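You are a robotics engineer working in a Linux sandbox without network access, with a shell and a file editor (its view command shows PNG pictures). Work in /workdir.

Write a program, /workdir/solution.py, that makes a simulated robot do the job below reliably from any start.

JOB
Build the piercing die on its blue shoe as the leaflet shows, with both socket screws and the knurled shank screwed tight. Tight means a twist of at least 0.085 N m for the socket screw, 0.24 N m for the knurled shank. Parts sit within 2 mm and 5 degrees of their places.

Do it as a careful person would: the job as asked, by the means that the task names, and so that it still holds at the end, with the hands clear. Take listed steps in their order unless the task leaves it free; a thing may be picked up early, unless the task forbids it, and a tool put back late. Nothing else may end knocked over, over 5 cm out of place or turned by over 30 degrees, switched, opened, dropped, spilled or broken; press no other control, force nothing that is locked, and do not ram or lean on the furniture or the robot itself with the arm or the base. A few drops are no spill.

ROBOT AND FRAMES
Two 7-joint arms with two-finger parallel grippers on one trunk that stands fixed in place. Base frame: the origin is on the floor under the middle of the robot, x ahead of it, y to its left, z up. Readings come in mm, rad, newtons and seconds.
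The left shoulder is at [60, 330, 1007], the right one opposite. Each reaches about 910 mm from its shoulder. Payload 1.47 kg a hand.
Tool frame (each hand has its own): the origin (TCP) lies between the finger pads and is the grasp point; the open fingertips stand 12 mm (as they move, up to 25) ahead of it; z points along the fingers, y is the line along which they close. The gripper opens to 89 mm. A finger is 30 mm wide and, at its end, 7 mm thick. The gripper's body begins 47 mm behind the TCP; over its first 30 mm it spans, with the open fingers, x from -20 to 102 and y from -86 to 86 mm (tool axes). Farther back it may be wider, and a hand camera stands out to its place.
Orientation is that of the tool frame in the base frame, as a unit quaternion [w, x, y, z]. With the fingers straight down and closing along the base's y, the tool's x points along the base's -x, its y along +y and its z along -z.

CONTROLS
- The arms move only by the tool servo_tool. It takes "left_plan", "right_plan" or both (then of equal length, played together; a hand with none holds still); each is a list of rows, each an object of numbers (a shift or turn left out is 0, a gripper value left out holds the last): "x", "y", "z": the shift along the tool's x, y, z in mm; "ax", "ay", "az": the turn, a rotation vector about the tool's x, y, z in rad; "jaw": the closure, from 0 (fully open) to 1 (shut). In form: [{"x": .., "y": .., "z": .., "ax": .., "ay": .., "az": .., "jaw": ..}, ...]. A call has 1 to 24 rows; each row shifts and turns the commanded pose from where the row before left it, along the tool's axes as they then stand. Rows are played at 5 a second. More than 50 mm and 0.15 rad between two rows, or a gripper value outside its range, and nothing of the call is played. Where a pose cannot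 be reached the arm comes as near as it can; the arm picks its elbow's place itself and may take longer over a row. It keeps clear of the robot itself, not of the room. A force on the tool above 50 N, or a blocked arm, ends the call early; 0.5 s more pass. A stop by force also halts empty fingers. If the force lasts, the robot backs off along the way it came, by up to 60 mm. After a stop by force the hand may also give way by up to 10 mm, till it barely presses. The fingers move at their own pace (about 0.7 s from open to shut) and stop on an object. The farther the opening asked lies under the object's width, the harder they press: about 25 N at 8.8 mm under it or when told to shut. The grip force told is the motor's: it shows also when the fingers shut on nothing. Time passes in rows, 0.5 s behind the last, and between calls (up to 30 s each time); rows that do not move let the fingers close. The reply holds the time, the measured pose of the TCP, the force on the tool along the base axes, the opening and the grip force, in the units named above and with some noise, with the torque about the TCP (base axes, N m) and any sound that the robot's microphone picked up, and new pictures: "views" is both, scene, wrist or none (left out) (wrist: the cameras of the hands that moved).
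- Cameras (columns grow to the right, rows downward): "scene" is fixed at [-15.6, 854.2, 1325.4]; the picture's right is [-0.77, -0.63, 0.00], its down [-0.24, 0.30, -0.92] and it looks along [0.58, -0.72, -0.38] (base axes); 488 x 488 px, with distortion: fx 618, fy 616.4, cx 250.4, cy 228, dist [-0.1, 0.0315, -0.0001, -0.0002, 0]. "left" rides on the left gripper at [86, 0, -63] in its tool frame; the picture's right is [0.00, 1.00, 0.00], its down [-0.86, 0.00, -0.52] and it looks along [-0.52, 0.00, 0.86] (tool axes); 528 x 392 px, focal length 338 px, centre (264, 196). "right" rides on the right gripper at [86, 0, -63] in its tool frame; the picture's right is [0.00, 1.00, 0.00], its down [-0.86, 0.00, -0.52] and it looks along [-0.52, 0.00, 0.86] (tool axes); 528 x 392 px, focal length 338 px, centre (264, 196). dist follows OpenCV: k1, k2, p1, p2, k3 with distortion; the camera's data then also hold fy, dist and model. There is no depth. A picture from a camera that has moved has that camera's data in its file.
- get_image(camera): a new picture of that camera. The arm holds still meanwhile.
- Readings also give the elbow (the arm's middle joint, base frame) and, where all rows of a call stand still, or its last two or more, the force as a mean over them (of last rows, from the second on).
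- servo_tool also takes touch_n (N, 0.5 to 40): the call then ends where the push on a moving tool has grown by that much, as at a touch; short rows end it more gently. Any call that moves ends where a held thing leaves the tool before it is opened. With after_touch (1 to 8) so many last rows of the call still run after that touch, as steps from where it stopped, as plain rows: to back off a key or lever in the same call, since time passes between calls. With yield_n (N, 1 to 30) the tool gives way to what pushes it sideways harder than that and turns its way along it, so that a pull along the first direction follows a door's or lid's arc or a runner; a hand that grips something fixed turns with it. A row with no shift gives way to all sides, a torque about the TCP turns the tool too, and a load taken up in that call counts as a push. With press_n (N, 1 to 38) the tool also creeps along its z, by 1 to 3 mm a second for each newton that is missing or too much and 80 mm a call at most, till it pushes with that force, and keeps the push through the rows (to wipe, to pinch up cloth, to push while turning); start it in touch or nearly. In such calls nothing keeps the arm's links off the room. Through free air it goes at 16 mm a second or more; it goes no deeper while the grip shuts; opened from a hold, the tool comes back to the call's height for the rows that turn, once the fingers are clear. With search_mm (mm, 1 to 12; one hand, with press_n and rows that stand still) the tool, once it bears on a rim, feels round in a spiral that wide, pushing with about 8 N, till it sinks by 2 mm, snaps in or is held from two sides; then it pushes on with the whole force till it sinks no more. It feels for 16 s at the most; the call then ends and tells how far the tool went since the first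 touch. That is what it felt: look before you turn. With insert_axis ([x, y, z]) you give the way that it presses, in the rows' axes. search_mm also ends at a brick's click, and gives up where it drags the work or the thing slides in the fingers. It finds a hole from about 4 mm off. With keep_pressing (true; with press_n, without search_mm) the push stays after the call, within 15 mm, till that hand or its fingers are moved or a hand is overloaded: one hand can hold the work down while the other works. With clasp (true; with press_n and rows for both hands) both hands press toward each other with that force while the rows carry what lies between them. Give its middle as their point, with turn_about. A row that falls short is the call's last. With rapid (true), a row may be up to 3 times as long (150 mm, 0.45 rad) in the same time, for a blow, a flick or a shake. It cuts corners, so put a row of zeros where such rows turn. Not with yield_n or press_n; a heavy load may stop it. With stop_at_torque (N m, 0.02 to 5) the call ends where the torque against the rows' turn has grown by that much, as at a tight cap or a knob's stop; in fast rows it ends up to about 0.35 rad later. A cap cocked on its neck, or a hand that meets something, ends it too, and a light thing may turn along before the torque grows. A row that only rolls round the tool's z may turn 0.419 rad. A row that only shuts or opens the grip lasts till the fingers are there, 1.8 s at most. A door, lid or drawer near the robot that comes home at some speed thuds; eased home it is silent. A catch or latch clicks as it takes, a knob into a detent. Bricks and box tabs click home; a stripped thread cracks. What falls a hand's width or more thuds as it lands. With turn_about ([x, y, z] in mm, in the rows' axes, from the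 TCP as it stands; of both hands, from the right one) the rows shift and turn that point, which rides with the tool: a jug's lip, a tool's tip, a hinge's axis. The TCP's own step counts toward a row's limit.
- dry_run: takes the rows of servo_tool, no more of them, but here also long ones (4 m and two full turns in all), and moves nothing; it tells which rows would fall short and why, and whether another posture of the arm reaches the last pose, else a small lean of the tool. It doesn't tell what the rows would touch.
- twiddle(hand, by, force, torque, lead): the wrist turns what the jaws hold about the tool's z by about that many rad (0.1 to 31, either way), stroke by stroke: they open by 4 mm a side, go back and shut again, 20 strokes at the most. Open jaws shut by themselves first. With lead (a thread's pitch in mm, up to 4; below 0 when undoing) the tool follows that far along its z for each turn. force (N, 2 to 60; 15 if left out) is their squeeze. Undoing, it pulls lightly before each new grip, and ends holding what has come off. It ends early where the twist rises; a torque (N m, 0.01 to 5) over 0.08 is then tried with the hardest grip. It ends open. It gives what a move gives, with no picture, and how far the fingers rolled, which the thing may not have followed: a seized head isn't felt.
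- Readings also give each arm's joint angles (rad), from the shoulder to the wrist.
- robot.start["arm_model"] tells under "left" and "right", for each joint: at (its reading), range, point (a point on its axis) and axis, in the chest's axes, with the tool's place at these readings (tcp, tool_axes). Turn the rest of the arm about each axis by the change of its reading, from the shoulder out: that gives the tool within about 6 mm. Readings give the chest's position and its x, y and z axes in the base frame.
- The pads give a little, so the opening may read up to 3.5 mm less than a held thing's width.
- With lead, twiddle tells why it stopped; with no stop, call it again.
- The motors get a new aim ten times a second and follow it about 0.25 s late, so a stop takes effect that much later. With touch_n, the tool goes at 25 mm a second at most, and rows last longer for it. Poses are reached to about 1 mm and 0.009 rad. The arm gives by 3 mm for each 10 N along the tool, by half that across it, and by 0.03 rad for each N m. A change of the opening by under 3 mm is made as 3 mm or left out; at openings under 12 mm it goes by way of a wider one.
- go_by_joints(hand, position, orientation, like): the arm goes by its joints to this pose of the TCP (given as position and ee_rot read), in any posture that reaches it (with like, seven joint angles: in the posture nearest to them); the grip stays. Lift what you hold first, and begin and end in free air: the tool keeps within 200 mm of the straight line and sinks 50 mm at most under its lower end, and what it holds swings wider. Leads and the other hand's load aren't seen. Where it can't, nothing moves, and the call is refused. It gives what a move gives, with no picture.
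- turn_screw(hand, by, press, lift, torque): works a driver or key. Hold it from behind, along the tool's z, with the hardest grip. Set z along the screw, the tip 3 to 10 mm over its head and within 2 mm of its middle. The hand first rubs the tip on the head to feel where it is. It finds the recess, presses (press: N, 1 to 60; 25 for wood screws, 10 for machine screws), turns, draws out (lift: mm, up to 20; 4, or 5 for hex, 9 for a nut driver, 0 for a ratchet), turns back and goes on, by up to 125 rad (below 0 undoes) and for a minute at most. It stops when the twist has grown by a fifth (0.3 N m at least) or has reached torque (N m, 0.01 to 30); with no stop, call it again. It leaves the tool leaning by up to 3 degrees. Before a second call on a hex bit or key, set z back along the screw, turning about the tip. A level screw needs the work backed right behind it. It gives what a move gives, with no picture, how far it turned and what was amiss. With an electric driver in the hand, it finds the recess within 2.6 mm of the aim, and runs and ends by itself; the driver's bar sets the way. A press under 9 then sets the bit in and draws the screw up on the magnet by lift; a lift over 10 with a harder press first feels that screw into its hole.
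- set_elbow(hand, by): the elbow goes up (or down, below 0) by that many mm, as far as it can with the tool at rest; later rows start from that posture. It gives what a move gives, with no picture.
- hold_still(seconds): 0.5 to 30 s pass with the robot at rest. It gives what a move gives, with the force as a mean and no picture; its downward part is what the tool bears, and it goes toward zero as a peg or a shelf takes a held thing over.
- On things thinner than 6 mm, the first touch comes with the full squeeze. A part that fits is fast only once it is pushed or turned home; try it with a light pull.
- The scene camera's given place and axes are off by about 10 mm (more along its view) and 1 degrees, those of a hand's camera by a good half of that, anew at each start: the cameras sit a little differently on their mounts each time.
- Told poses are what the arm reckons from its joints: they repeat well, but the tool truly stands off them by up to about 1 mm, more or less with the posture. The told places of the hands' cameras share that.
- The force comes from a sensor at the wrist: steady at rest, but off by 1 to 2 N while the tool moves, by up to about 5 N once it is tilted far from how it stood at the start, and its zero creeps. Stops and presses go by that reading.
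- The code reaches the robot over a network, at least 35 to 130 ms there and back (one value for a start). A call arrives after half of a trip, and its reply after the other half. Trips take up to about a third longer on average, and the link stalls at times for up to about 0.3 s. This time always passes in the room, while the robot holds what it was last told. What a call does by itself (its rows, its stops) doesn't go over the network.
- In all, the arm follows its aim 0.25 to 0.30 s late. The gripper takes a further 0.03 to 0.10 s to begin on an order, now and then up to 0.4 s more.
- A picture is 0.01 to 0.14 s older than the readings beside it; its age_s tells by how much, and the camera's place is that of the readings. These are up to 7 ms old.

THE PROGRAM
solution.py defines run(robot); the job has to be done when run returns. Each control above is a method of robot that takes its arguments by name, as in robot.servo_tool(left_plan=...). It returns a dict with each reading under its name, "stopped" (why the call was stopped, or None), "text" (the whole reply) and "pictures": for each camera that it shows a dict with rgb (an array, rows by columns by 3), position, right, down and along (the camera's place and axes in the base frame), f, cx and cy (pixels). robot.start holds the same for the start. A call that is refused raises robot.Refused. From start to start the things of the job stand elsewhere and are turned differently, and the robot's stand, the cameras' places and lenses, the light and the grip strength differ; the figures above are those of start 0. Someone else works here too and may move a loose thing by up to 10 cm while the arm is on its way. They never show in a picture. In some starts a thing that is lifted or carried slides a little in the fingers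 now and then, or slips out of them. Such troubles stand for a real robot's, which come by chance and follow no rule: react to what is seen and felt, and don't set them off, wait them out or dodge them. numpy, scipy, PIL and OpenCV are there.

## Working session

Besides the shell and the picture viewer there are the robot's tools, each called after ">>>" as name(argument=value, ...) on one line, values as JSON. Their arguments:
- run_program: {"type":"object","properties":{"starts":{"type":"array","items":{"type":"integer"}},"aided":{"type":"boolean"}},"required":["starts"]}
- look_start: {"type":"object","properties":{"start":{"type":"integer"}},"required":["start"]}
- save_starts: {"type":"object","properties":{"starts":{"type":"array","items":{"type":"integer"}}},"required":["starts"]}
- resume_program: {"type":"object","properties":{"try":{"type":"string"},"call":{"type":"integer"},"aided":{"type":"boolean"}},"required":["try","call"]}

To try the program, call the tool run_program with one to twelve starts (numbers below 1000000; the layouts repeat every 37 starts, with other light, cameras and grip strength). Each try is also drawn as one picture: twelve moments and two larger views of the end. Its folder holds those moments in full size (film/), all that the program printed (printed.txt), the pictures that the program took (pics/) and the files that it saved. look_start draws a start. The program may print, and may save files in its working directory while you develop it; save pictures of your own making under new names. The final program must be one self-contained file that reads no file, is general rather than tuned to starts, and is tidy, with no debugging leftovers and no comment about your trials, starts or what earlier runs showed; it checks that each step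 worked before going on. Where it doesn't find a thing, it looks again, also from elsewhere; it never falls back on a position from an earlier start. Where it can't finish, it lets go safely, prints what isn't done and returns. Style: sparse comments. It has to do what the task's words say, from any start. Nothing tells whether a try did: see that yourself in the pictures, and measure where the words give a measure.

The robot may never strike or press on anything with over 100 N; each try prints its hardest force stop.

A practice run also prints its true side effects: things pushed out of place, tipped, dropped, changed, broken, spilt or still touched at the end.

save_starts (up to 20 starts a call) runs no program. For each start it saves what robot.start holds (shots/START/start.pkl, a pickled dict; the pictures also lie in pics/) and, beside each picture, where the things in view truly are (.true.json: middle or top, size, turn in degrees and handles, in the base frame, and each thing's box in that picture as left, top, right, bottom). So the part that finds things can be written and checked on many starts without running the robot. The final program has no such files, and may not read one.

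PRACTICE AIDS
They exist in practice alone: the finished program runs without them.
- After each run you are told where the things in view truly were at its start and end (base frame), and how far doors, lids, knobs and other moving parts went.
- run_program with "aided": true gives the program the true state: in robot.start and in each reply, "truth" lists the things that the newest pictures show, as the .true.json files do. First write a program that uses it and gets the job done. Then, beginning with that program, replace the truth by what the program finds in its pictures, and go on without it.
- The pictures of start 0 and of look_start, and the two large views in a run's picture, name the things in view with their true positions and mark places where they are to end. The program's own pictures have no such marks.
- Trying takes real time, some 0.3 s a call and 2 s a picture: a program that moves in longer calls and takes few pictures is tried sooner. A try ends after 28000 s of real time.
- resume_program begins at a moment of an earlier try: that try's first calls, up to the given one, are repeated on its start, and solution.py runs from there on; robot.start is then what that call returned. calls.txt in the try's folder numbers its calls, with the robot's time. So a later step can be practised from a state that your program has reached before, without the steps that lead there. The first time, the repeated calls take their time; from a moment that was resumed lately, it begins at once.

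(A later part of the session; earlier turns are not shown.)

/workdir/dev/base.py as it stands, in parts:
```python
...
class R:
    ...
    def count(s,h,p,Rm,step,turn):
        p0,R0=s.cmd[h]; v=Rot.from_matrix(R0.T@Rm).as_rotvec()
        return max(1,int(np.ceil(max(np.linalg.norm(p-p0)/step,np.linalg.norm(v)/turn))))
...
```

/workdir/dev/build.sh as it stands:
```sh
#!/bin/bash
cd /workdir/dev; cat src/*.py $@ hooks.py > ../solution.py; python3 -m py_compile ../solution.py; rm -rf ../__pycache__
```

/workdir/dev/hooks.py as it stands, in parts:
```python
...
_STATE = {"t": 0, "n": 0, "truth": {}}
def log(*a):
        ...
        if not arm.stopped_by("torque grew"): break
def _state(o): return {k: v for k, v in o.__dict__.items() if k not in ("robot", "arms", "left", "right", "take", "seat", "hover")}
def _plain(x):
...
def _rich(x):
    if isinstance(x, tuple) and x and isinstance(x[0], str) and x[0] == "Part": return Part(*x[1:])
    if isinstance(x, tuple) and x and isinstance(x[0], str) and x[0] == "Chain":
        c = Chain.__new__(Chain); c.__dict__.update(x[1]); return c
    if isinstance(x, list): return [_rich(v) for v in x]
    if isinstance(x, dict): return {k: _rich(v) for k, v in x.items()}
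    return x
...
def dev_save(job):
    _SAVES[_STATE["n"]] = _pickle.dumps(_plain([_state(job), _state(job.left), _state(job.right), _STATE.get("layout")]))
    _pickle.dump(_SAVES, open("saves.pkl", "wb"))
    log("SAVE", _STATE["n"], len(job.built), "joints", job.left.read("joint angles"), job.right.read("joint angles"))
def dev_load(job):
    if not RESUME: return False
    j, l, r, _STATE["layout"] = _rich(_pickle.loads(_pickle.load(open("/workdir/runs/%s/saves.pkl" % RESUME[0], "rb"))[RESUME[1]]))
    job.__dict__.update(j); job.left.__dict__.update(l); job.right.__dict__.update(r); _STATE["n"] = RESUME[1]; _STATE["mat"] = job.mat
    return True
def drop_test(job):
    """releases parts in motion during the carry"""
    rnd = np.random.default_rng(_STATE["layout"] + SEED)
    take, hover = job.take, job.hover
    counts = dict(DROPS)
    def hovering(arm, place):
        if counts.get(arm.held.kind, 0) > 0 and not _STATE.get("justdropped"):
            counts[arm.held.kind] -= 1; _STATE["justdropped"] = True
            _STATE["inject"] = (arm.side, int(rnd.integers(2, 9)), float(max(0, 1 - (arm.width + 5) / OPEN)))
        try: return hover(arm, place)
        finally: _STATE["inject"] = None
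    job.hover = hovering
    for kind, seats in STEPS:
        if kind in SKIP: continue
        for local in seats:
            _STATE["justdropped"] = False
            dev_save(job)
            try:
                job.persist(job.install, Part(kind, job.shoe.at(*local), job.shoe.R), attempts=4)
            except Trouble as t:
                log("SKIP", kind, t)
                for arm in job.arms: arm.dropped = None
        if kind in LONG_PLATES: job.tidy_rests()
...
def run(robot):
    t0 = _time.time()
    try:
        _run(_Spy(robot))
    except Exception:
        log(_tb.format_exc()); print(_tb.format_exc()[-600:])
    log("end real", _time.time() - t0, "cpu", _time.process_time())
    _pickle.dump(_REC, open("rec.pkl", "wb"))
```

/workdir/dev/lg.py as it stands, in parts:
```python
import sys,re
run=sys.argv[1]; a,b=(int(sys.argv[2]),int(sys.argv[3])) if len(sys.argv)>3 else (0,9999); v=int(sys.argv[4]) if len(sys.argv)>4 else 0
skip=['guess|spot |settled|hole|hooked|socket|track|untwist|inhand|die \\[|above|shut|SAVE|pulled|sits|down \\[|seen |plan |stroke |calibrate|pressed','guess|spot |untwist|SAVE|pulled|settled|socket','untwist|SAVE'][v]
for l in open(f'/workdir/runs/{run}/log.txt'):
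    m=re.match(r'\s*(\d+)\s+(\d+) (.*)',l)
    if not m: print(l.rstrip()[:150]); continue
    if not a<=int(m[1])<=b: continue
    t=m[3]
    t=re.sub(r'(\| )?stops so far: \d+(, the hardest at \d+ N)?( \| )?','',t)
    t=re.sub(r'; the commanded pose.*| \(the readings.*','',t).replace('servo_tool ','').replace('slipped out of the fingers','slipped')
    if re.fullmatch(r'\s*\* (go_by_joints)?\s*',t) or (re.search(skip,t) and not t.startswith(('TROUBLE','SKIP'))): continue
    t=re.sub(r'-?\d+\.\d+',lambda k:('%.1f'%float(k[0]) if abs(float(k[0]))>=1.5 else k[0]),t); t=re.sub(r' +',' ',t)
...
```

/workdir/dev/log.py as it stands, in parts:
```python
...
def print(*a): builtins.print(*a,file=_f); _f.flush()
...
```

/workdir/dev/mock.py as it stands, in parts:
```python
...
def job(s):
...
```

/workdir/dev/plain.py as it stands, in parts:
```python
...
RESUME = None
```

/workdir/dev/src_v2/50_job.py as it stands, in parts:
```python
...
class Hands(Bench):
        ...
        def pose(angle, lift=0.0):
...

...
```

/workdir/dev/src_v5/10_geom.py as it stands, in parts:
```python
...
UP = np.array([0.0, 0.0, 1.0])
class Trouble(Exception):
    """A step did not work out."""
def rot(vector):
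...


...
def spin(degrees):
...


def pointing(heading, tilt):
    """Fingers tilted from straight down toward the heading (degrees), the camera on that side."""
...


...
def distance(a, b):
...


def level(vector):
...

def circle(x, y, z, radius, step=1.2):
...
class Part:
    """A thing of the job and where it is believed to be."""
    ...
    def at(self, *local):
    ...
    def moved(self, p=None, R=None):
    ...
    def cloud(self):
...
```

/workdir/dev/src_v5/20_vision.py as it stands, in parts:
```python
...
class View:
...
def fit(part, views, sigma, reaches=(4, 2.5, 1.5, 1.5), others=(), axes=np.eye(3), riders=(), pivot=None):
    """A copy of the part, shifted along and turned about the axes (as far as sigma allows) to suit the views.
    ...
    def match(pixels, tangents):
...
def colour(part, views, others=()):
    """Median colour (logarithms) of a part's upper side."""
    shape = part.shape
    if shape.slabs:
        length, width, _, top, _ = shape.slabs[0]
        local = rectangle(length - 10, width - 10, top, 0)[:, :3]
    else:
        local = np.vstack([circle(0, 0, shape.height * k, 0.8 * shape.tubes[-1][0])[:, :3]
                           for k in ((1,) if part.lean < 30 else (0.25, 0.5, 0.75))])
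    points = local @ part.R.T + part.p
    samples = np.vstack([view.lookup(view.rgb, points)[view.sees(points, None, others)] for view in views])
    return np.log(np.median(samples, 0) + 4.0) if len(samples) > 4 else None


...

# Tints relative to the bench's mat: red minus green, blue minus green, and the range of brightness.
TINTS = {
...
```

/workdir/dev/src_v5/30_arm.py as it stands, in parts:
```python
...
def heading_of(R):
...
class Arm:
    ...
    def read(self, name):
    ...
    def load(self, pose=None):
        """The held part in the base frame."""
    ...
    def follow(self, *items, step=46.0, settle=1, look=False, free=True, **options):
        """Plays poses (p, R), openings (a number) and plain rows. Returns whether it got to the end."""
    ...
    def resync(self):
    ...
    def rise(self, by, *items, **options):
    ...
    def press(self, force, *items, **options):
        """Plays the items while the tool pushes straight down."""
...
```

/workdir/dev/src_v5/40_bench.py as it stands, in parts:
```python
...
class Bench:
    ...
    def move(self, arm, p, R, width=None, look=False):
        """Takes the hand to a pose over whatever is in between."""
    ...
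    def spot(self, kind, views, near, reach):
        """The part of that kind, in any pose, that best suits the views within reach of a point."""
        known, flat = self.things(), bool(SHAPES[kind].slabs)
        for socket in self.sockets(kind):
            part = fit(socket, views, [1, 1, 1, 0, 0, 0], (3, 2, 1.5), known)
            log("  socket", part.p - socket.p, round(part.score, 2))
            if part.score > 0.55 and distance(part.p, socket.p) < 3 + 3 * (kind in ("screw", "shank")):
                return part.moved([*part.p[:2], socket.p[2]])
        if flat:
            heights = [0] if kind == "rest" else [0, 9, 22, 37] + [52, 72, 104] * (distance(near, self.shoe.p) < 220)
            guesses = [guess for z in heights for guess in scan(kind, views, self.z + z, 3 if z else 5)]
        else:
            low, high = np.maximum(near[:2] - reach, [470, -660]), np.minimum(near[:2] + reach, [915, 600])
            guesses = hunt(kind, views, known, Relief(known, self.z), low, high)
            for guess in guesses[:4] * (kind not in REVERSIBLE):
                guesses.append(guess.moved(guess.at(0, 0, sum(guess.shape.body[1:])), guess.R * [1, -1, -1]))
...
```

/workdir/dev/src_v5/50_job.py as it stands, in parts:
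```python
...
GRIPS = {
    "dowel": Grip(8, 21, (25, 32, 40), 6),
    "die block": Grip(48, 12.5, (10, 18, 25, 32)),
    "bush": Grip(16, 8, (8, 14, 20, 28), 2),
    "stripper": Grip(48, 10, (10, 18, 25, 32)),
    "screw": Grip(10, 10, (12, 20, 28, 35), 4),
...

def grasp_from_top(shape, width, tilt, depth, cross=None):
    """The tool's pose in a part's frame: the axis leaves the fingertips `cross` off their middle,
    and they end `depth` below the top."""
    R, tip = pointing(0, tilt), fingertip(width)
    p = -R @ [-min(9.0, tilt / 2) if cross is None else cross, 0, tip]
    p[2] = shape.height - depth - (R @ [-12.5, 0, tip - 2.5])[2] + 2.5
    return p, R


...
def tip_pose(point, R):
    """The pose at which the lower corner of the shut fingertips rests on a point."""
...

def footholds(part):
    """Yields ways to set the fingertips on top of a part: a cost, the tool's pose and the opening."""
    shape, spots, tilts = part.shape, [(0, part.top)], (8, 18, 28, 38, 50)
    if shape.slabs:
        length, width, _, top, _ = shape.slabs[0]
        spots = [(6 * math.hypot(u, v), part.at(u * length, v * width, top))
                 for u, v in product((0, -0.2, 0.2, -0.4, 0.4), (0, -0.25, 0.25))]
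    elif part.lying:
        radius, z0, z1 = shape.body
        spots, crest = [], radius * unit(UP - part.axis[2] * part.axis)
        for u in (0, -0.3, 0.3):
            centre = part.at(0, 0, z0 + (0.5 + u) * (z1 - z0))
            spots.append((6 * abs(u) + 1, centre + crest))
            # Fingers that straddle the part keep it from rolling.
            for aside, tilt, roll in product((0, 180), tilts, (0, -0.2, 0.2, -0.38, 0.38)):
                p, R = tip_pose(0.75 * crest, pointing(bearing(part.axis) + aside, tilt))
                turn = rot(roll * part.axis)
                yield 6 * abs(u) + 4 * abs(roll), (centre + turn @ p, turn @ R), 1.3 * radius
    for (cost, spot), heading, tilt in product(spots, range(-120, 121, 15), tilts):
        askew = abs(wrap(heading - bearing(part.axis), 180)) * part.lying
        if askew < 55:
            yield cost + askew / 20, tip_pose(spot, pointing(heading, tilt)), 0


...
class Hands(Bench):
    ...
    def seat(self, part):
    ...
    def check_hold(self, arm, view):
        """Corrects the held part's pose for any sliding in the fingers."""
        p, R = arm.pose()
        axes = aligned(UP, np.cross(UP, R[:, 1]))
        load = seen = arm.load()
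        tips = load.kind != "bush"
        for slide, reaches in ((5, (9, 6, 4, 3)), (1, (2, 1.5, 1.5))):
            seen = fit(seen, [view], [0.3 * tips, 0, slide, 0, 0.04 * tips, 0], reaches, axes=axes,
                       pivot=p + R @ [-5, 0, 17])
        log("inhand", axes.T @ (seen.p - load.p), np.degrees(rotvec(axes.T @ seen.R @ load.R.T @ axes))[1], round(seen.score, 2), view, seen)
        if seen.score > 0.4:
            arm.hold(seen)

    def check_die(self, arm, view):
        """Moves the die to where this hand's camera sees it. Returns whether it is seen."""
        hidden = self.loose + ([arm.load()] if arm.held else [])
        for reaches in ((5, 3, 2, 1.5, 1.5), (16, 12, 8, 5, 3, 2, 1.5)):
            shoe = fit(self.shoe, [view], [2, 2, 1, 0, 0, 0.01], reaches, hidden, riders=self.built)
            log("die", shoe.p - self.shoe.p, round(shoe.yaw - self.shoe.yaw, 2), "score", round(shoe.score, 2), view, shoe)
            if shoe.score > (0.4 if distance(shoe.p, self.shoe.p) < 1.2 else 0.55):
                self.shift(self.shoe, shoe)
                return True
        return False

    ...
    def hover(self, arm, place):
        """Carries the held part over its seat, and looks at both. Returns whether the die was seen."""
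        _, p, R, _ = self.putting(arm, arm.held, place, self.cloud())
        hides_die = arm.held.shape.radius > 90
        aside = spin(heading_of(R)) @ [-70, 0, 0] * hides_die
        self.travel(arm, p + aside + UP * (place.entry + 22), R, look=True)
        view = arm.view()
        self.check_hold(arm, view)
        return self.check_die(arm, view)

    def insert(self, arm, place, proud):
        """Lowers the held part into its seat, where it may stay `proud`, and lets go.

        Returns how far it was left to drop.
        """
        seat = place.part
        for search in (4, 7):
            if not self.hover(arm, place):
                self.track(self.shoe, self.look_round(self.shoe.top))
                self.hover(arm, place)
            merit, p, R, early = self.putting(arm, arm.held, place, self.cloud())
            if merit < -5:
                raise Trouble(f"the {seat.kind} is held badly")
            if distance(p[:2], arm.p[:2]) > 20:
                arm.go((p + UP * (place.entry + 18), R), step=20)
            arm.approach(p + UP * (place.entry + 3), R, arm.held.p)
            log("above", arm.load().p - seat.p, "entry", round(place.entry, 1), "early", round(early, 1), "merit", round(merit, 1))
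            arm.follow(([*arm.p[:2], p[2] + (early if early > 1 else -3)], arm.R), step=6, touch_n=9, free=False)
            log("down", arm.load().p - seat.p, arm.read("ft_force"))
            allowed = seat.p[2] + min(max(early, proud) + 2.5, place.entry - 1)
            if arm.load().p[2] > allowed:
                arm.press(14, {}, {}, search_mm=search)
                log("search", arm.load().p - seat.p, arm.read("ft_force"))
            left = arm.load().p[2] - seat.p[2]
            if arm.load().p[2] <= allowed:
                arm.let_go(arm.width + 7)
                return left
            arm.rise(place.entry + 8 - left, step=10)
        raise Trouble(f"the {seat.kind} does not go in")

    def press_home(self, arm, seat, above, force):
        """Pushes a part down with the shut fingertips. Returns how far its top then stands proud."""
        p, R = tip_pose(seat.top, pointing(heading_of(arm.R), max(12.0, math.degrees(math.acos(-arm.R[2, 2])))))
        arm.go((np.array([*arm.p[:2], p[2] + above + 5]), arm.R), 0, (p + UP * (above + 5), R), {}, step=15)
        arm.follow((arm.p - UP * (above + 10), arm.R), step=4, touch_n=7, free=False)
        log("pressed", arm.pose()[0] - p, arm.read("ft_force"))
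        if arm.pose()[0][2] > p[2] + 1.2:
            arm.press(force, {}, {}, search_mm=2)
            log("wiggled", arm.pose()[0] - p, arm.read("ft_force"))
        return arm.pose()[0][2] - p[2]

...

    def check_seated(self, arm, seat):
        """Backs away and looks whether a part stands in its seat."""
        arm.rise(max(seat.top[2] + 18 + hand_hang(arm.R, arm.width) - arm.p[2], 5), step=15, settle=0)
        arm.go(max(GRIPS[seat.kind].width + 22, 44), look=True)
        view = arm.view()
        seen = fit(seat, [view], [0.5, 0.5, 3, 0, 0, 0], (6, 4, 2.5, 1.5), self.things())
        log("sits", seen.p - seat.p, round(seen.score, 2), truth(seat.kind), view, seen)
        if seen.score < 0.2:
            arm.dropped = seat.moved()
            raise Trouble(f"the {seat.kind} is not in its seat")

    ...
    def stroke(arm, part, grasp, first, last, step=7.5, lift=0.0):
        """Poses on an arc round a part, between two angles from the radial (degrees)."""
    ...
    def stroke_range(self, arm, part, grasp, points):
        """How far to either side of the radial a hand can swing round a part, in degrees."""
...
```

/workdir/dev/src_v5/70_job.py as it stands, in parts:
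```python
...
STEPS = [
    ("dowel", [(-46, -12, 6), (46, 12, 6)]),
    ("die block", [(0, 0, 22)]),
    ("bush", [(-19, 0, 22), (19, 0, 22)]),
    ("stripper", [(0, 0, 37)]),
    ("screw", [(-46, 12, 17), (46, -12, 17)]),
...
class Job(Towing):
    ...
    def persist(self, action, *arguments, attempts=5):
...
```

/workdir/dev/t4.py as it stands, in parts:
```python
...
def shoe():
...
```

View /workdir/pics/a.png

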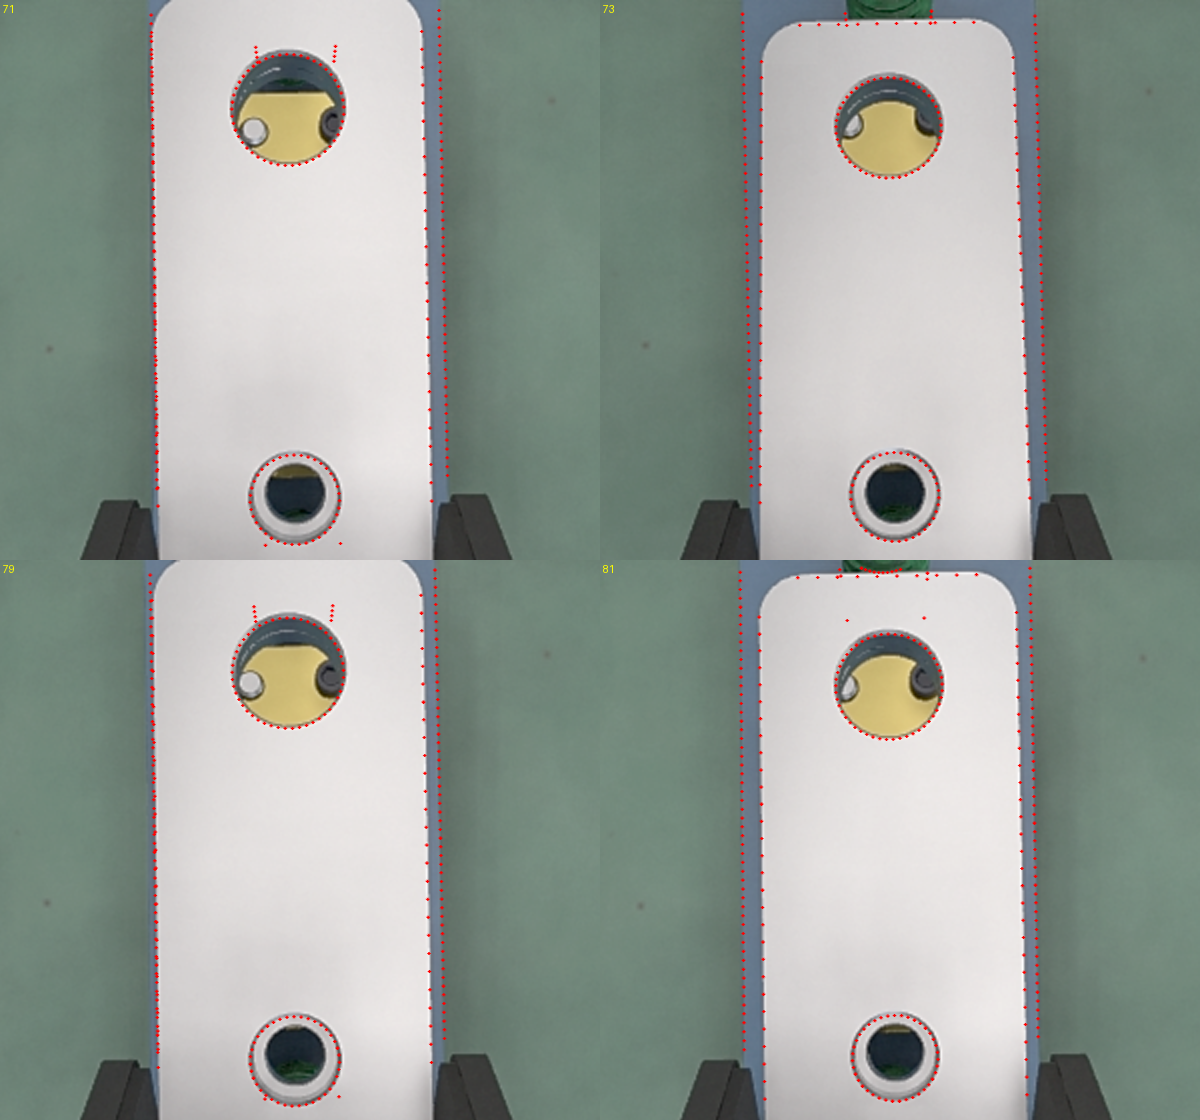

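```bash
cd /workdir/dev; python3 - <<'E'
import re
def sub(f,a,b,n=1):
    s=open(f).read(); assert s.count(a)>=1,(f,a); open(f,'w').write(s.replace(a,b) if n==0 else s.replace(a,b,n))
f='src/50_job.py'
sub(f,'''        load = seen = arm.load()
        tips = load.kind != "bush"
        for slide, reaches in ((5, (9, 6, 4, 3)), (1, (2, 1.5, 1.5))):
            seen = fit(seen, [view], [0.3 * tips, 0, slide, 0, 0.04 * tips, 0], reaches, axes=axes,
                       pivot=p + R @ [-5, 0, 17])
''','''        load, pivot = arm.load(), p + R @ [-5, 0, 17]
        tips, poses = load.kind != "bush", []
        for angle in (0, -0.12, 0.12, -0.25, 0.25, -0.4, 0.4)[:7 if tips else 1]:
            turn = rot(angle * axes[:, 1])
            seen = load.moved(pivot + turn @ (load.p - pivot), turn @ load.R)
            for slide, reaches in ((5, (9, 6, 4, 3)), (1, (2, 1.5, 1.5))):
                seen = fit(seen, [view], [0.3 * tips, 0, slide, 0, 0.04 * tips, 0], reaches, axes=axes, pivot=pivot)
            poses.append((seen.score - 0.1 * bool(angle), seen))
            if poses[0][0] > 0.48:
                break
        seen = max(poses, key=lambda pose: pose[0])[1]
''')
sub(f,'[2, 2, 1, 0, 0, 0.01]','[2, 2, 0.3, 0, 0, 0.01]')
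sub(f,'''        hides_die = arm.held.shape.radius > 90
        aside = spin(heading_of(R)) @ [-70, 0, 0] * hides_die
''','''        hides_die = arm.held.shape.radius > 90
        aside = -55 * np.sign(R[0, 1]) * level(R[:, 1]) * hides_die
''')
sub(f,'''    def insert(self, arm, place, proud):''','''    def feel_in(self, arm, p, R):
        """Dabs the held part round the point p till its tip sinks in. Returns whether it did."""
        for k in range(18):
            aim = p + spin(heading_of(R) + 42.5 + 137.5 * k) @ [0.8 * math.sqrt(k), 0, 0]
            if k:
                arm.rise(3, ([*aim[:2], arm.p[2] + 3], R), step=3)
            done = arm.follow(([*arm.p[:2], p[2]], arm.R), step=0.8, touch_n=3.5, free=False, settle=0)
            log("dab", k, done, arm.load().p - self.aim.p, arm.read("ft_force"))
            if done:
                return True
        return False

    def insert(self, arm, place, proud):''')
sub(f,'''            arm.follow(([*arm.p[:2], p[2] + (early if early > 1 else -3)], arm.R), step=6, touch_n=9, free=False)
''','''            if seat.kind in DAB_DEPTHS and not self.feel_in(arm, p + UP * (place.entry - DAB_DEPTHS[seat.kind]), R):
                arm.rise(15, step=10)
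                continue
            arm.follow(([*arm.p[:2], p[2] + (early if early > 1 else -3)], arm.R), step=6, touch_n=9, free=False)
''')
sub(f,'''            if arm.load().p[2] <= allowed:
''','''            if arm.load().p[2] <= allowed and distance(arm.load().p[:2], seat.p[:2]) < 9:
''')
sub(f,'''

def grasp_from_top(''','''# Parts held by a small head swivel under a firm push, so they are dabbed in: this far below their entry.
DAB_DEPTHS = {"screw": 5, "punch": 10}


def grasp_from_top(''')
sub(f,'''        if seen.score < 0.2:
''','''        if not is_seated(seen, [view], self.mat):
''')
f='src/20_vision.py'
s=open(f).read()
i=s.index('# Tints relative')
s=s[:i]+'''# Tints relative to the bench's mat: red minus green, blue minus green, their tolerance, and the range of brightness.
TINTS = {
    "shoe": (0.0, 0.36, 0.27, -0.8, 0.8),
    "rack": (0.43, -0.26, 0.27, -0.6, 0.9),
    "rest": (0.43, -0.26, 0.27, -0.6, 0.9),
    "stripper": (0.34, -0.5, 0.27, -0.6, 1.1),
    "die block": (0.21, 0.15, 0.27, -0.35, 1.3),
    "punch plate": (0.21, 0.15, 0.27, -0.2, 1.3),
    "backing plate": (0.18, 0.22, 0.27, -1.8, -0.15),
    "bush": (0.14, 0.16, 0.27, -2.2, -0.1),
    "spring": (-0.42, -0.27, 0.27, -1.4, 0.6),
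    "punch": (0.46, -0.95, 0.6, -1.6, 1.2),
}


def tint_suits(part, views, mat):
    if part.kind not in TINTS:
        return True
    found = colour(part, views)
    if found is None:
        return False
    red, green, blue = found - mat
    want_red, want_blue, tolerance, dark, bright = TINTS[part.kind]
    return math.hypot(red - green - want_red, blue - green - want_blue) < tolerance and dark < green < bright


def is_seated(part, views, mat):
    """Whether a fit shows the part itself; an empty hole looks much like a bush or a punch in it."""
    if part.kind == "punch":
        return part.score > 0.4 and tint_suits(part, views, mat)
    return part.score > (0.5 if part.kind == "bush" else 0.33)
'''
s=s.replace('''        local = np.vstack([circle(0, 0, shape.height * k, 0.8 * shape.tubes[-1][0])[:, :3]
                           for k in ((1,) if part.lean < 30 else (0.25, 0.5, 0.75))])
''','''        radius, heights = (shape.body[0], (0.25, 0.5, 0.75)) if part.lying else (shape.tubes[-1][0], (1,))
        local = np.vstack([circle(0, 0, shape.height * k, 0.8 * radius)[:, :3] for k in heights])
''')
open(f,'w').write(s)
sub('src/40_bench.py','''            if part.score > 0.55 and distance(part.p, socket.p) < 3 + 3 * (kind in ("screw", "shank")):
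''','''            if part.score > 0.55 and is_seated(part, views, self.mat) and distance(part.p, socket.p) < 6:
''')
# hooks: automatic resume
f='hooks.py'
s=open(f).read()
a=s.index('def dev_load(job):'); b=s.index('def drop_test')
s=s[:a]+'''def _time_of(run, call):
    import re
    for l in open("/workdir/runs/%s/calls.txt" % run):
        m = re.match(r"\\s*(\\d+)\\D+?([\\d.]+)", l)
        if m and int(m[1]) == call: return float(m[2])
def dev_load(job):
    if not RESUME: return False
    run, call, save, fn = min(RESUME, key=lambda r: abs(_time_of(r[0], r[1]) - job.robot.start["t"]))
    j, l, r, _STATE["layout"] = _rich(_pickle.loads(_pickle.load(open("/workdir/runs/%s/saves.pkl" % run, "rb"))[save]))
    job.__dict__.update(j); job.left.__dict__.update(l); job.right.__dict__.update(r); _STATE["n"] = call; _STATE["mat"] = job.mat
    log("resume", run, call, job.robot.start["t"])
    if call != save:
        for arm in job.arms:
            arm.reply = job.robot.start; arm.resync()
    if fn:
        fn(job); raise SystemExit
    return True
'''+s[b:]
s=s.replace("    except Exception:\n        log(_tb","    except SystemExit:\n        pass\n    except Exception:\n        log(_tb")
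open(f,'w').write(s)
E
sed -n '1,3p;316,331p' ../runs/019_start50/calls.txt | cut -c1-110
```

```text
1 3.8 s go_by_joints
2 7.4 s go_by_joints
3 9.4 s servo_tool
316 790.7 s servo_tool
317 795.1 s servo_tool
318 797.6 s servo_tool
319 799.6 s servo_tool
320 801.0 s servo_tool
321 802.4 s servo_tool
322 803.8 s servo_tool
323 807.5 s servo_tool
324 809.3 s servo_tool
325 811.4 s servo_tool
326 813.0 s servo_tool
327 814.9 s servo_tool
328 816.9 s servo_tool
329 834.1 s servo_tool
330 835.5 s servo_tool
331 838.0 s servo_tool
```

```bash
cd /workdir/dev; cat > exp1.py <<'E'

MODES = {}
SEED = 1
def _proud(arm, p, tag):
    log(tag, arm.pose()[0] - p, arm.read("ft_force")); print(tag, arm.pose()[0] - p, arm.read("ft_force"))
    return arm.pose()[0][2] - p[2]
def stuck(job):
    arm = job.right; seat = Part("punch", job.shoe.at(-19, 0, 44), job.shoe.R)
    p, R = tip_pose(seat.top, arm.R)
    _proud(arm, p, "start")
    arm.press(30, {}, {}, {}, {}, {}, {}, {}, {}, {}, {})
    if _proud(arm, p, "R1") < 1.5: return
    for r in (1.5, 3):
        c = arm.p.copy()
        for a in (0, 90, 180, 270):
            arm.press(15, ([*(c + spin(a) @ [r, 0, 0])[:2], arm.p[2]], arm.R), {}, {}, step=1)
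            if _proud(arm, p, "R2 %s %s" % (r, a)) < 1.5: return
def installs(kind, first=0):
    def go(job):
        for local in dict(STEPS)[kind][first:]:
            job.persist(job.install, Part(kind, job.shoe.at(*local), job.shoe.R), attempts=2)
    return go
RESUME = [("019_start50", 328, 316, stuck), ("019_start52", 298, 298, installs("punch")), ("019_start49", 132, 132, installs("screw", 1)),
          ("019_start51", 279, 279, installs("punch plate"))]
E
./build.sh exp1.py
```

```text
(no output)
```

>>> resume_program(try="019_start49", call=132)

```text
start 49: the program ran to its end; ended at 336 s after 12 calls; force stops 0; side effects: none; picture: runs/020_start49/film.png
truly, at the start (base frame, mm): die block middle [579.0, 198.0, 747.0], turned -78.0 degrees; stripper bridge middle [589.0, -287.0, 746.0], turned -95.0 degrees; punch plate middle [863.0, 60.0, 758.0], turned -89.0 degrees; backing plate middle [816.0, -213.0, 757.0], turned -83.0 degrees; guide pillar middle [720.0, 231.0, 796.0], turned -69.0 degrees; die spring middle [528.0, -80.0, 765.0], turned -79.0 degrees; steel dowel middle [662.0, 215.0, 768.0], turned -69.0 degrees; die bush middle [556.0, 13.0, 747.0], turned -66.0 degrees; piercing punch middle [653.0, -259.0, 765.0], turned -90.0 degrees; guide pillar middle [748.0, 156.0, 796.0], turned -69.0 degrees; die spring middle [615.0, -179.0, 765.0], turned -74.0 degrees; steel dowel middle [678.0, 172.0, 768.0], turned -69.0 degrees; die bush middle [592.0, -39.0, 747.0], turned -78.0 degrees; piercing punch middle [653.0, -304.0, 765.0], turned -90.0 degrees; socket screw middle [653.0, -349.0, 765.0], turned -90.0 degrees; socket screw middle [713.0, -349.0, 765.0], turned -90.0 degrees
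truly, at the end (base frame, mm): die block middle [710.0, -49.0, 770.0], turned -90.0 degrees; stripper bridge middle [710.0, -50.0, 783.0], turned -90.0 degrees; punch plate middle [863.0, 60.0, 758.0], turned -89.0 degrees; backing plate middle [754.0, -421.0, 744.0], turned -104.0 degrees; die spring middle [528.0, -80.0, 765.0], turned -79.0 degrees; steel dowel middle [698.0, -4.0, 769.0], turned -78.0 degrees; die bush middle [710.0, -30.0, 769.0], turned -86.0 degrees; piercing punch middle [653.0, -259.0, 765.0], turned -90.0 degrees; die spring middle [615.0, -179.0, 765.0], turned -74.0 degrees; steel dowel middle [722.0, -96.0, 768.0], turned -77.0 degrees; die bush middle [710.0, -68.0, 769.0], turned -22.0 degrees; piercing punch middle [653.0, -304.0, 765.0], turned -90.0 degrees; socket screw middle [722.0, -3.0, 780.0], turned -93.0 degrees; socket screw middle [698.0, -96.0, 780.0], turned -90.0 degrees; knurled shank middle [694.0, 130.0, 780.0], turned -69.0 degrees; die shoe middle [710.0, -50.0, 751.0], turned -90.0 degrees
```

```bash
cd /workdir/dev; python3 lg.py 020_start49 0 999 2; cat ../runs/020_start49/calls.txt | tail -14 | tr '\n' ';'; tail -1 ../runs/020_start49/log.txt
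```

```text
132 resume 019_start49 132 311.7 
132 plan screw right 28 15 1.4 10.9 10.2 
133 seen screw [-0.89 -0.67 0. ] 0.0 score 0.8 #0
136 shut 9.7 23.8 [-0.2 1.4 1.2] [0.65 0.11 0.35] 
138 inhand [ 0.54 0. -0.16] -0.77 0.73 #1
138 die [-0.17 -0.67 -0.04] -0.01 score 0.9 #2
139 above [-0.3 0.21 35.3] entry 32.0 early 4.7 merit 11.3 
140 dab 0 True [-0.5 0.01 26.5] [-0.3 1.4 0.4] 
141 down [0.49 0.02 4.5] [-0.5 1.4 1.1] 
144 sits [-0.15 -0.02 2.6] 0.71 T[] #3
144 end real 83.4 cpu 1.8 
131 310.5 s servo_tool;132 311.7 s servo_tool;133 315.8 s servo_tool;134 317.8 s servo_tool;135 319.1 s servo_tool;136 320.5 s servo_tool;137 321.7 s servo_tool;138 325.9 s servo_tool;139 327.6 s servo_tool;140 330.4 s servo_tool;141 332.1 s servo_tool;142 333.5 s servo_tool;143 334.6 s servo_tool;144 336.1 s servo_tool; 144   336 end real 83.42 cpu 1.77 
```

```bash
cd /workdir/dev; python3 - <<'E'
f='src/50_job.py'
s=open(f).read()
a=s.index('    def press_home('); b=s.index('    def check_seated(')
s=s[:a]+'''    def press_home(self, arm, seat, above, wiggle):
        """Pushes a part down with the shut fingertips. Returns how far its top then stands proud."""
        p, R = tip_pose(seat.top, pointing(heading_of(arm.R), max(12.0, math.degrees(math.acos(-arm.R[2, 2])))))
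        arm.go((np.array([*arm.p[:2], p[2] + above + 5]), arm.R), 0, (p + UP * (above + 5), R), {}, step=15)
        arm.follow((arm.p - UP * (above + 10), arm.R), step=4, touch_n=7, free=False)
        log("pressed", arm.pose()[0] - p, arm.read("ft_force"))
        if wiggle and arm.pose()[0][2] > p[2] + 1.2:
            arm.press(20, {}, {}, search_mm=wiggle)
            log("wiggled", arm.pose()[0] - p, arm.read("ft_force"))
        return arm.pose()[0][2] - p[2]

    def straighten(self, arm, stuck, proud):
        """Pinches a part that is stuck askew from two sides, each time lifting it a little and letting it drop."""
        width = GRIPS[stuck.kind].width
        grasp = grasp_from_top(stuck.shape, width, 10, min(proud - 1, 6), -7)
        half = min(self.stroke_range(arm, stuck, grasp, self.cloud()), 45)
        arm.rise(12, width + 7, step=15, settle=0)
        for aside in (half, -half):
            p, R = self.stroke(arm, stuck, grasp, aside, aside)[0]
            self.move(arm, p + UP * 14, R)
            arm.follow((p, R), step=4, touch_n=7)
            arm.go(0, {}, (arm.p + UP * 1.5, arm.R), {}, free=False)
            log("pinched", arm.width, arm.pose()[0] - p, arm.read("ft_force"))
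            gone = arm.width < width / 2
            arm.go(width + 7, {}, {}, (arm.p + UP * 10, arm.R), free=False, settle=0)
            if gone:
                return

    def drive_home(self, arm, seat, above):
        for k, wiggle in enumerate((0, 0, 0, 4, 0, 0, 0, 5, 0, 0, 5)):
            proud = self.press_home(arm, seat, above, wiggle or 2 * (seat.kind != "punch"))
            if proud < 1.5:
                return
            if proud > 3:
                self.straighten(arm, seat.moved(seat.p + UP * proud + 0.7 * spiral(k, heading_of(arm.R))), proud)
            above = proud + 2
        arm.dropped = seat.moved(seat.p + UP * proud)
        raise Trouble(f"the {seat.kind} does not go home")

'''+s[b:]
s=s.replace('''            aim = p + spin(heading_of(R) + 42.5 + 137.5 * k) @ [0.8 * math.sqrt(k), 0, 0]
            if k:
                arm.rise(3, ([*aim[:2], arm.p[2] + 3], R), step=3)
''','''            if k:
                arm.rise(3, ([*(p + spiral(k, heading_of(R)))[:2], arm.p[2] + 3], R), step=3)
''')
s=s.replace('''def footholds(part):''','''def spiral(k, heading):
    """The k-th of a series of level shifts that fill a growing disc evenly; the first goes against the heading."""
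    return spin(heading + 42.5 + 137.5 * k) @ [0.8 * math.sqrt(k), 0, 0]


def footholds(part):''')
open(f,'w').write(s)
E
cat > exp2.py <<'E'

MODES = {}
SEED = 1
RESUME = None
def experiment(job):
    rnd = np.random.default_rng(_STATE["layout"] + SEED)
    hover, feel = job.hover, job.feel_in
    def hovering(arm, place):
        ok = hover(arm, place)
        if _STATE.get("err"):
            e = spin(rnd.uniform(0, 360)) @ [_STATE.pop("err"), 0, 0]
            arm.held.p -= arm.R.T @ e; log("ERR", e)
        return ok
    def feeling(arm, p, R):
        ok = feel(arm, p, R)
        if ok and _STATE.get("shove"):
            e = spin(rnd.uniform(0, 360)) @ [_STATE.pop("shove"), 0, 0]
            arm.go((arm.p - UP * 12, arm.R), (arm.p - UP * 14 + e, arm.R), step=4, free=False); log("SHOVE", e, arm.read("ft_force"))
        return ok
    job.hover, job.feel_in = hovering, feeling
    for kind, seats in STEPS:
        if kind in ("bush", "backing plate", "shank"): continue
        for i, local in enumerate(seats):
            if kind == "screw": _STATE["err"] = (1.3, 2.0)[i]
            if kind == "punch" and i == 0: _STATE["err"] = 1.2
            if kind == "punch": _STATE["shove"] = (1.0, 1.6)[i]
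            dev_save(job)
            try: job.persist(job.install, Part(kind, job.shoe.at(*local), job.shoe.R), attempts=2)
            except Trouble as t: log("SKIP", kind, t)
E
sed -i 's/"take", "seat", "hover")/"take", "seat", "hover", "feel_in")/' hooks.py; ./build.sh exp2.py; cat mock.py | head -70
```

```text
from core import *
from lay import things, racks
import pickle
NAMES={'die block':'die block','stripper bridge':'stripper','punch plate':'punch plate','backing plate':'backing plate','die spring':'spring','die bush':'bush'}
class R0:
    start=pickle.load(open('/workdir/shots/0/start.pkl','rb'))
def job(s):
    J=Job(R0); D=things(s); K=racks(D)
    J.shoe=Part('shoe',[710,-50,740],spin(-90))
    for side,k in(('left','L'),('right','R')):
        r=Part('rack',[*K[k][:2],740],spin(K[k][2])); J.racks[side]=r
        J.loose+=[Part(kind,r.at(u,v,z),r.R) for kind,u,v,z in RACKS[side]]
    for n,k in NAMES.items():
        for p in D.get(n,[]):
            z=13 if 'plate' in k else 0
            J.loose.append(Part(k,[p[0],p[1],740+z],spin(p[2])))
            if z: J.homes.append(Part('rest',[p[0],p[1],740],spin(p[2]+90))); J.loose.append(J.homes[-1].moved())
    return J
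```

>>> run_program(starts=[2,3,4,5], aided=true)

```text
start 2: the program ran to its end; ended at 484 s after 214 calls; force stops 0; side effects: none; picture: runs/021_start2/film.png
truly, at the start (base frame, mm): die block middle [588.0, 187.0, 747.0], turned -80.0 degrees; stripper bridge middle [598.0, -313.0, 746.0], turned -93.0 degrees; punch plate middle [874.0, 59.0, 758.0], turned -91.0 degrees; backing plate middle [836.0, -220.0, 757.0], turned -79.0 degrees; guide pillar middle [750.0, 236.0, 796.0], turned -92.0 degrees; die spring middle [615.0, 43.0, 765.0], turned -57.0 degrees; steel dowel middle [690.0, 243.0, 768.0], turned -92.0 degrees; die bush middle [620.0, -31.0, 747.0], turned -60.0 degrees; piercing punch middle [666.0, -261.0, 765.0], turned -92.0 degrees; guide pillar middle [748.0, 156.0, 796.0], turned -92.0 degrees; die spring middle [549.0, -149.0, 765.0], turned -61.0 degrees; steel dowel middle [689.0, 198.0, 768.0], turned -92.0 degrees; die bush middle [657.0, -192.0, 747.0], turned -101.0 degrees; piercing punch middle [665.0, -306.0, 765.0], turned -92.0 degrees; socket screw middle [663.0, -351.0, 765.0], turned -92.0 degrees; socket screw middle [723.0, -353.0, 765.0], turned -92.0 degrees
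truly, at the end (base frame, mm): die block middle [709.0, -49.0, 770.0], turned -89.0 degrees; stripper bridge middle [709.0, -50.0, 783.0], turned 90.0 degrees; punch plate middle [709.0, -50.0, 817.0], turned -89.0 degrees; backing plate middle [836.0, -220.0, 757.0], turned -79.0 degrees; guide pillar middle [708.0, 36.0, 796.0], turned -89.0 degrees; die spring middle [709.0, -135.0, 787.0], turned -58.0 degrees; die bush middle [620.0, -31.0, 747.0], turned -60.0 degrees; guide pillar middle [709.0, -134.0, 796.0], turned -103.0 degrees; die spring middle [708.0, 36.0, 787.0], turned -61.0 degrees; die bush middle [657.0, -192.0, 747.0], turned -101.0 degrees; knurled shank middle [687.0, 153.0, 780.0], turned -92.0 degrees; hex key middle [726.0, -278.0, 802.0], turned -92.0 degrees; pin block middle [694.0, -307.0, 767.0], turned -92.0 degrees; pin block middle [719.0, 197.0, 751.0], turned -92.0 degrees; plate rest middle [836.0, -220.0, 746.0], turned -79.0 degrees
Not done: a plate's rest may be out of its place.

start 3: the program ran to its end; ended at 536 s after 235 calls; force stops 0; side effects: none; picture: runs/021_start3/film.png
truly, at the start (base frame, mm): die block middle [553.0, 158.0, 747.0], turned -75.0 degrees; stripper bridge middle [565.0, -271.0, 746.0], turned -100.0 degrees; punch plate middle [821.0, 77.0, 758.0], turned -93.0 degrees; backing plate middle [858.0, -197.0, 757.0], turned -92.0 degrees; guide pillar middle [718.0, 251.0, 796.0], turned -78.0 degrees; die spring middle [626.0, 38.0, 765.0], turned -80.0 degrees; steel dowel middle [658.0, 244.0, 768.0], turned -78.0 degrees; die bush middle [625.0, -25.0, 747.0], turned -60.0 degrees; piercing punch middle [670.0, -264.0, 765.0], turned -96.0 degrees;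 guide pillar middle [734.0, 172.0, 796.0], turned -78.0 degrees; die spring middle [530.0, -64.0, 765.0], turned -83.0 degrees; steel dowel middle [667.0, 199.0, 768.0], turned -78.0 degrees; die bush middle [579.0, -130.0, 747.0], turned -80.0 degrees; piercing punch middle [665.0, -309.0, 765.0], turned -96.0 degrees; socket screw middle [660.0, -354.0, 765.0], turned -96.0 degrees; socket screw middle [719.0, -360.0, 765.0], turned -96.0 degrees
truly, at the end (base frame, mm): die block middle [710.0, -50.0, 770.0], turned -90.0 degrees; stripper bridge middle [710.0, -49.0, 783.0], turned -90.0 degrees; punch plate middle [710.0, -49.0, 817.0], turned -90.0 degrees; backing plate middle [858.0, -197.0, 757.0], turned -92.0 degrees; guide pillar middle [710.0, 35.0, 796.0], turned -79.0 degrees; die spring middle [710.0, -135.0, 787.0], turned -79.0 degrees; die bush middle [625.0, -25.0, 747.0], turned -60.0 degrees; piercing punch middle [710.0, -30.0, 803.0], turned -86.0 degrees; guide pillar middle [710.0, -134.0, 796.0], turned -88.0 degrees; die spring middle [710.0, 35.0, 787.0], turned -84.0 degrees; die bush middle [579.0, -130.0, 747.0], turned -80.0 degrees; piercing punch middle [710.0, -68.0, 803.0], turned -89.0 degrees; knurled shank middle [676.0, 156.0, 780.0], turned -78.0 degrees; hex key middle [727.0, -286.0, 802.0], turned -96.0 degrees; pin block middle [694.0, -312.0, 767.0], turned -96.0 degrees; pin block middle [697.0, 206.0, 751.0], turned -78.0 degrees
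Not done: a plate's rest may be out of its place.

start 4: the program ran to its end; ended at 514 s after 232 calls; force stops 0; side effects: none; picture: runs/021_start4/film.png
truly, at the start (base frame, mm): die block middle [618.0, 146.0, 747.0], turned -88.0 degrees; stripper bridge middle [536.0, -274.0, 746.0], turned -95.0 degrees; punch plate middle [858.0, 114.0, 758.0], turned -97.0 degrees; backing plate middle [884.0, -129.0, 757.0], turned -79.0 degrees; guide pillar middle [753.0, 256.0, 796.0], turned -96.0 degrees; die spring middle [545.0, -85.0, 765.0], turned -80.0 degrees; steel dowel middle [694.0, 267.0, 768.0], turned -96.0 degrees; die bush middle [591.0, -22.0, 747.0], turned -111.0 degrees; piercing punch middle [674.0, -275.0, 765.0], turned -64.0 degrees; guide pillar middle [745.0, 176.0, 796.0], turned -96.0 degrees; die spring middle [558.0, -132.0, 765.0], turned -104.0 degrees; steel dowel middle [689.0, 222.0, 768.0], turned -96.0 degrees; die bush middle [629.0, -119.0, 747.0], turned -107.0 degrees; piercing punch middle [694.0, -315.0, 765.0], turned -64.0 degrees; socket screw middle [714.0, -356.0, 765.0], turned -64.0 degrees; socket screw middle [768.0, -329.0, 765.0], turned -64.0 degrees
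truly, at the end (base frame, mm): die block middle [710.0, -50.0, 770.0], turned -90.0 degrees; stripper bridge middle [710.0, -51.0, 783.0], turned -90.0 degrees; punch plate middle [710.0, -50.0, 817.0], turned -90.0 degrees; backing plate middle [884.0, -129.0, 757.0], turned -79.0 degrees; die bush middle [591.0, -22.0, 747.0], turned -111.0 degrees; guide pillar middle [710.0, -135.0, 796.0], turned -121.0 degrees; die bush middle [629.0, -119.0, 747.0], turned -107.0 degrees; knurled shank middle [684.0, 177.0, 780.0], turned -96.0 degrees; pin block middle [721.0, -302.0, 767.0], turned -64.0 degrees; pin block middle [719.0, 219.0, 751.0], turned -96.0 degrees
Not done: a plate's rest may be out of its place.

start 5: the program ran to its end; ended at 559 s after 232 calls; force stops 0; side effects: none; picture: runs/021_start5/film.png
truly, at the start (base frame, mm): die block middle [549.0, 144.0, 747.0], turned -96.0 degrees; stripper bridge middle [550.0, -285.0, 746.0], turned -80.0 degrees; punch plate middle [871.0, 104.0, 758.0], turned -84.0 degrees; backing plate middle [817.0, -126.0, 757.0], turned -97.0 degrees; guide pillar middle [739.0, 253.0, 796.0], turned -95.0 degrees; die spring middle [583.0, 52.0, 765.0], turned -102.0 degrees; steel dowel middle [680.0, 263.0, 768.0], turned -95.0 degrees; die bush middle [636.0, 14.0, 747.0], turned -103.0 degrees; piercing punch middle [664.0, -270.0, 765.0], turned -93.0 degrees; guide pillar middle [733.0, 174.0, 796.0], turned -95.0 degrees; die spring middle [686.0, -207.0, 765.0], turned -83.0 degrees; steel dowel middle [676.0, 219.0, 768.0], turned -95.0 degrees; die bush middle [589.0, -138.0, 747.0], turned -118.0 degrees; piercing punch middle [662.0, -315.0, 765.0], turned -93.0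 degrees; socket screw middle [660.0, -360.0, 765.0], turned -93.0 degrees; socket screw middle [720.0, -363.0, 765.0], turned -93.0 degrees
truly, at the end (base frame, mm): die block middle [706.0, -48.0, 770.0], turned -89.0 degrees; stripper bridge middle [706.0, -47.0, 783.0], turned 90.0 degrees; punch plate middle [706.0, -48.0, 817.0], turned -89.0 degrees; backing plate middle [817.0, -126.0, 757.0], turned -97.0 degrees; die bush middle [636.0, 14.0, 747.0], turned -103.0 degrees; guide pillar middle [707.0, -133.0, 796.0], turned -104.0 degrees; die spring middle [707.0, -133.0, 787.0], turned -127.0 degrees; die bush middle [589.0, -138.0, 747.0], turned -118.0 degrees; knurled shank middle [672.0, 174.0, 780.0], turned -95.0 degrees; hex key middle [724.0, -288.0, 802.0], turned -93.0 degrees; pin block middle [692.0, -317.0, 767.0], turned -93.0 degrees; pin block middle [706.0, 216.0, 751.0], turned -95.0 degrees
Not done: a plate's rest may be out of its place.
```

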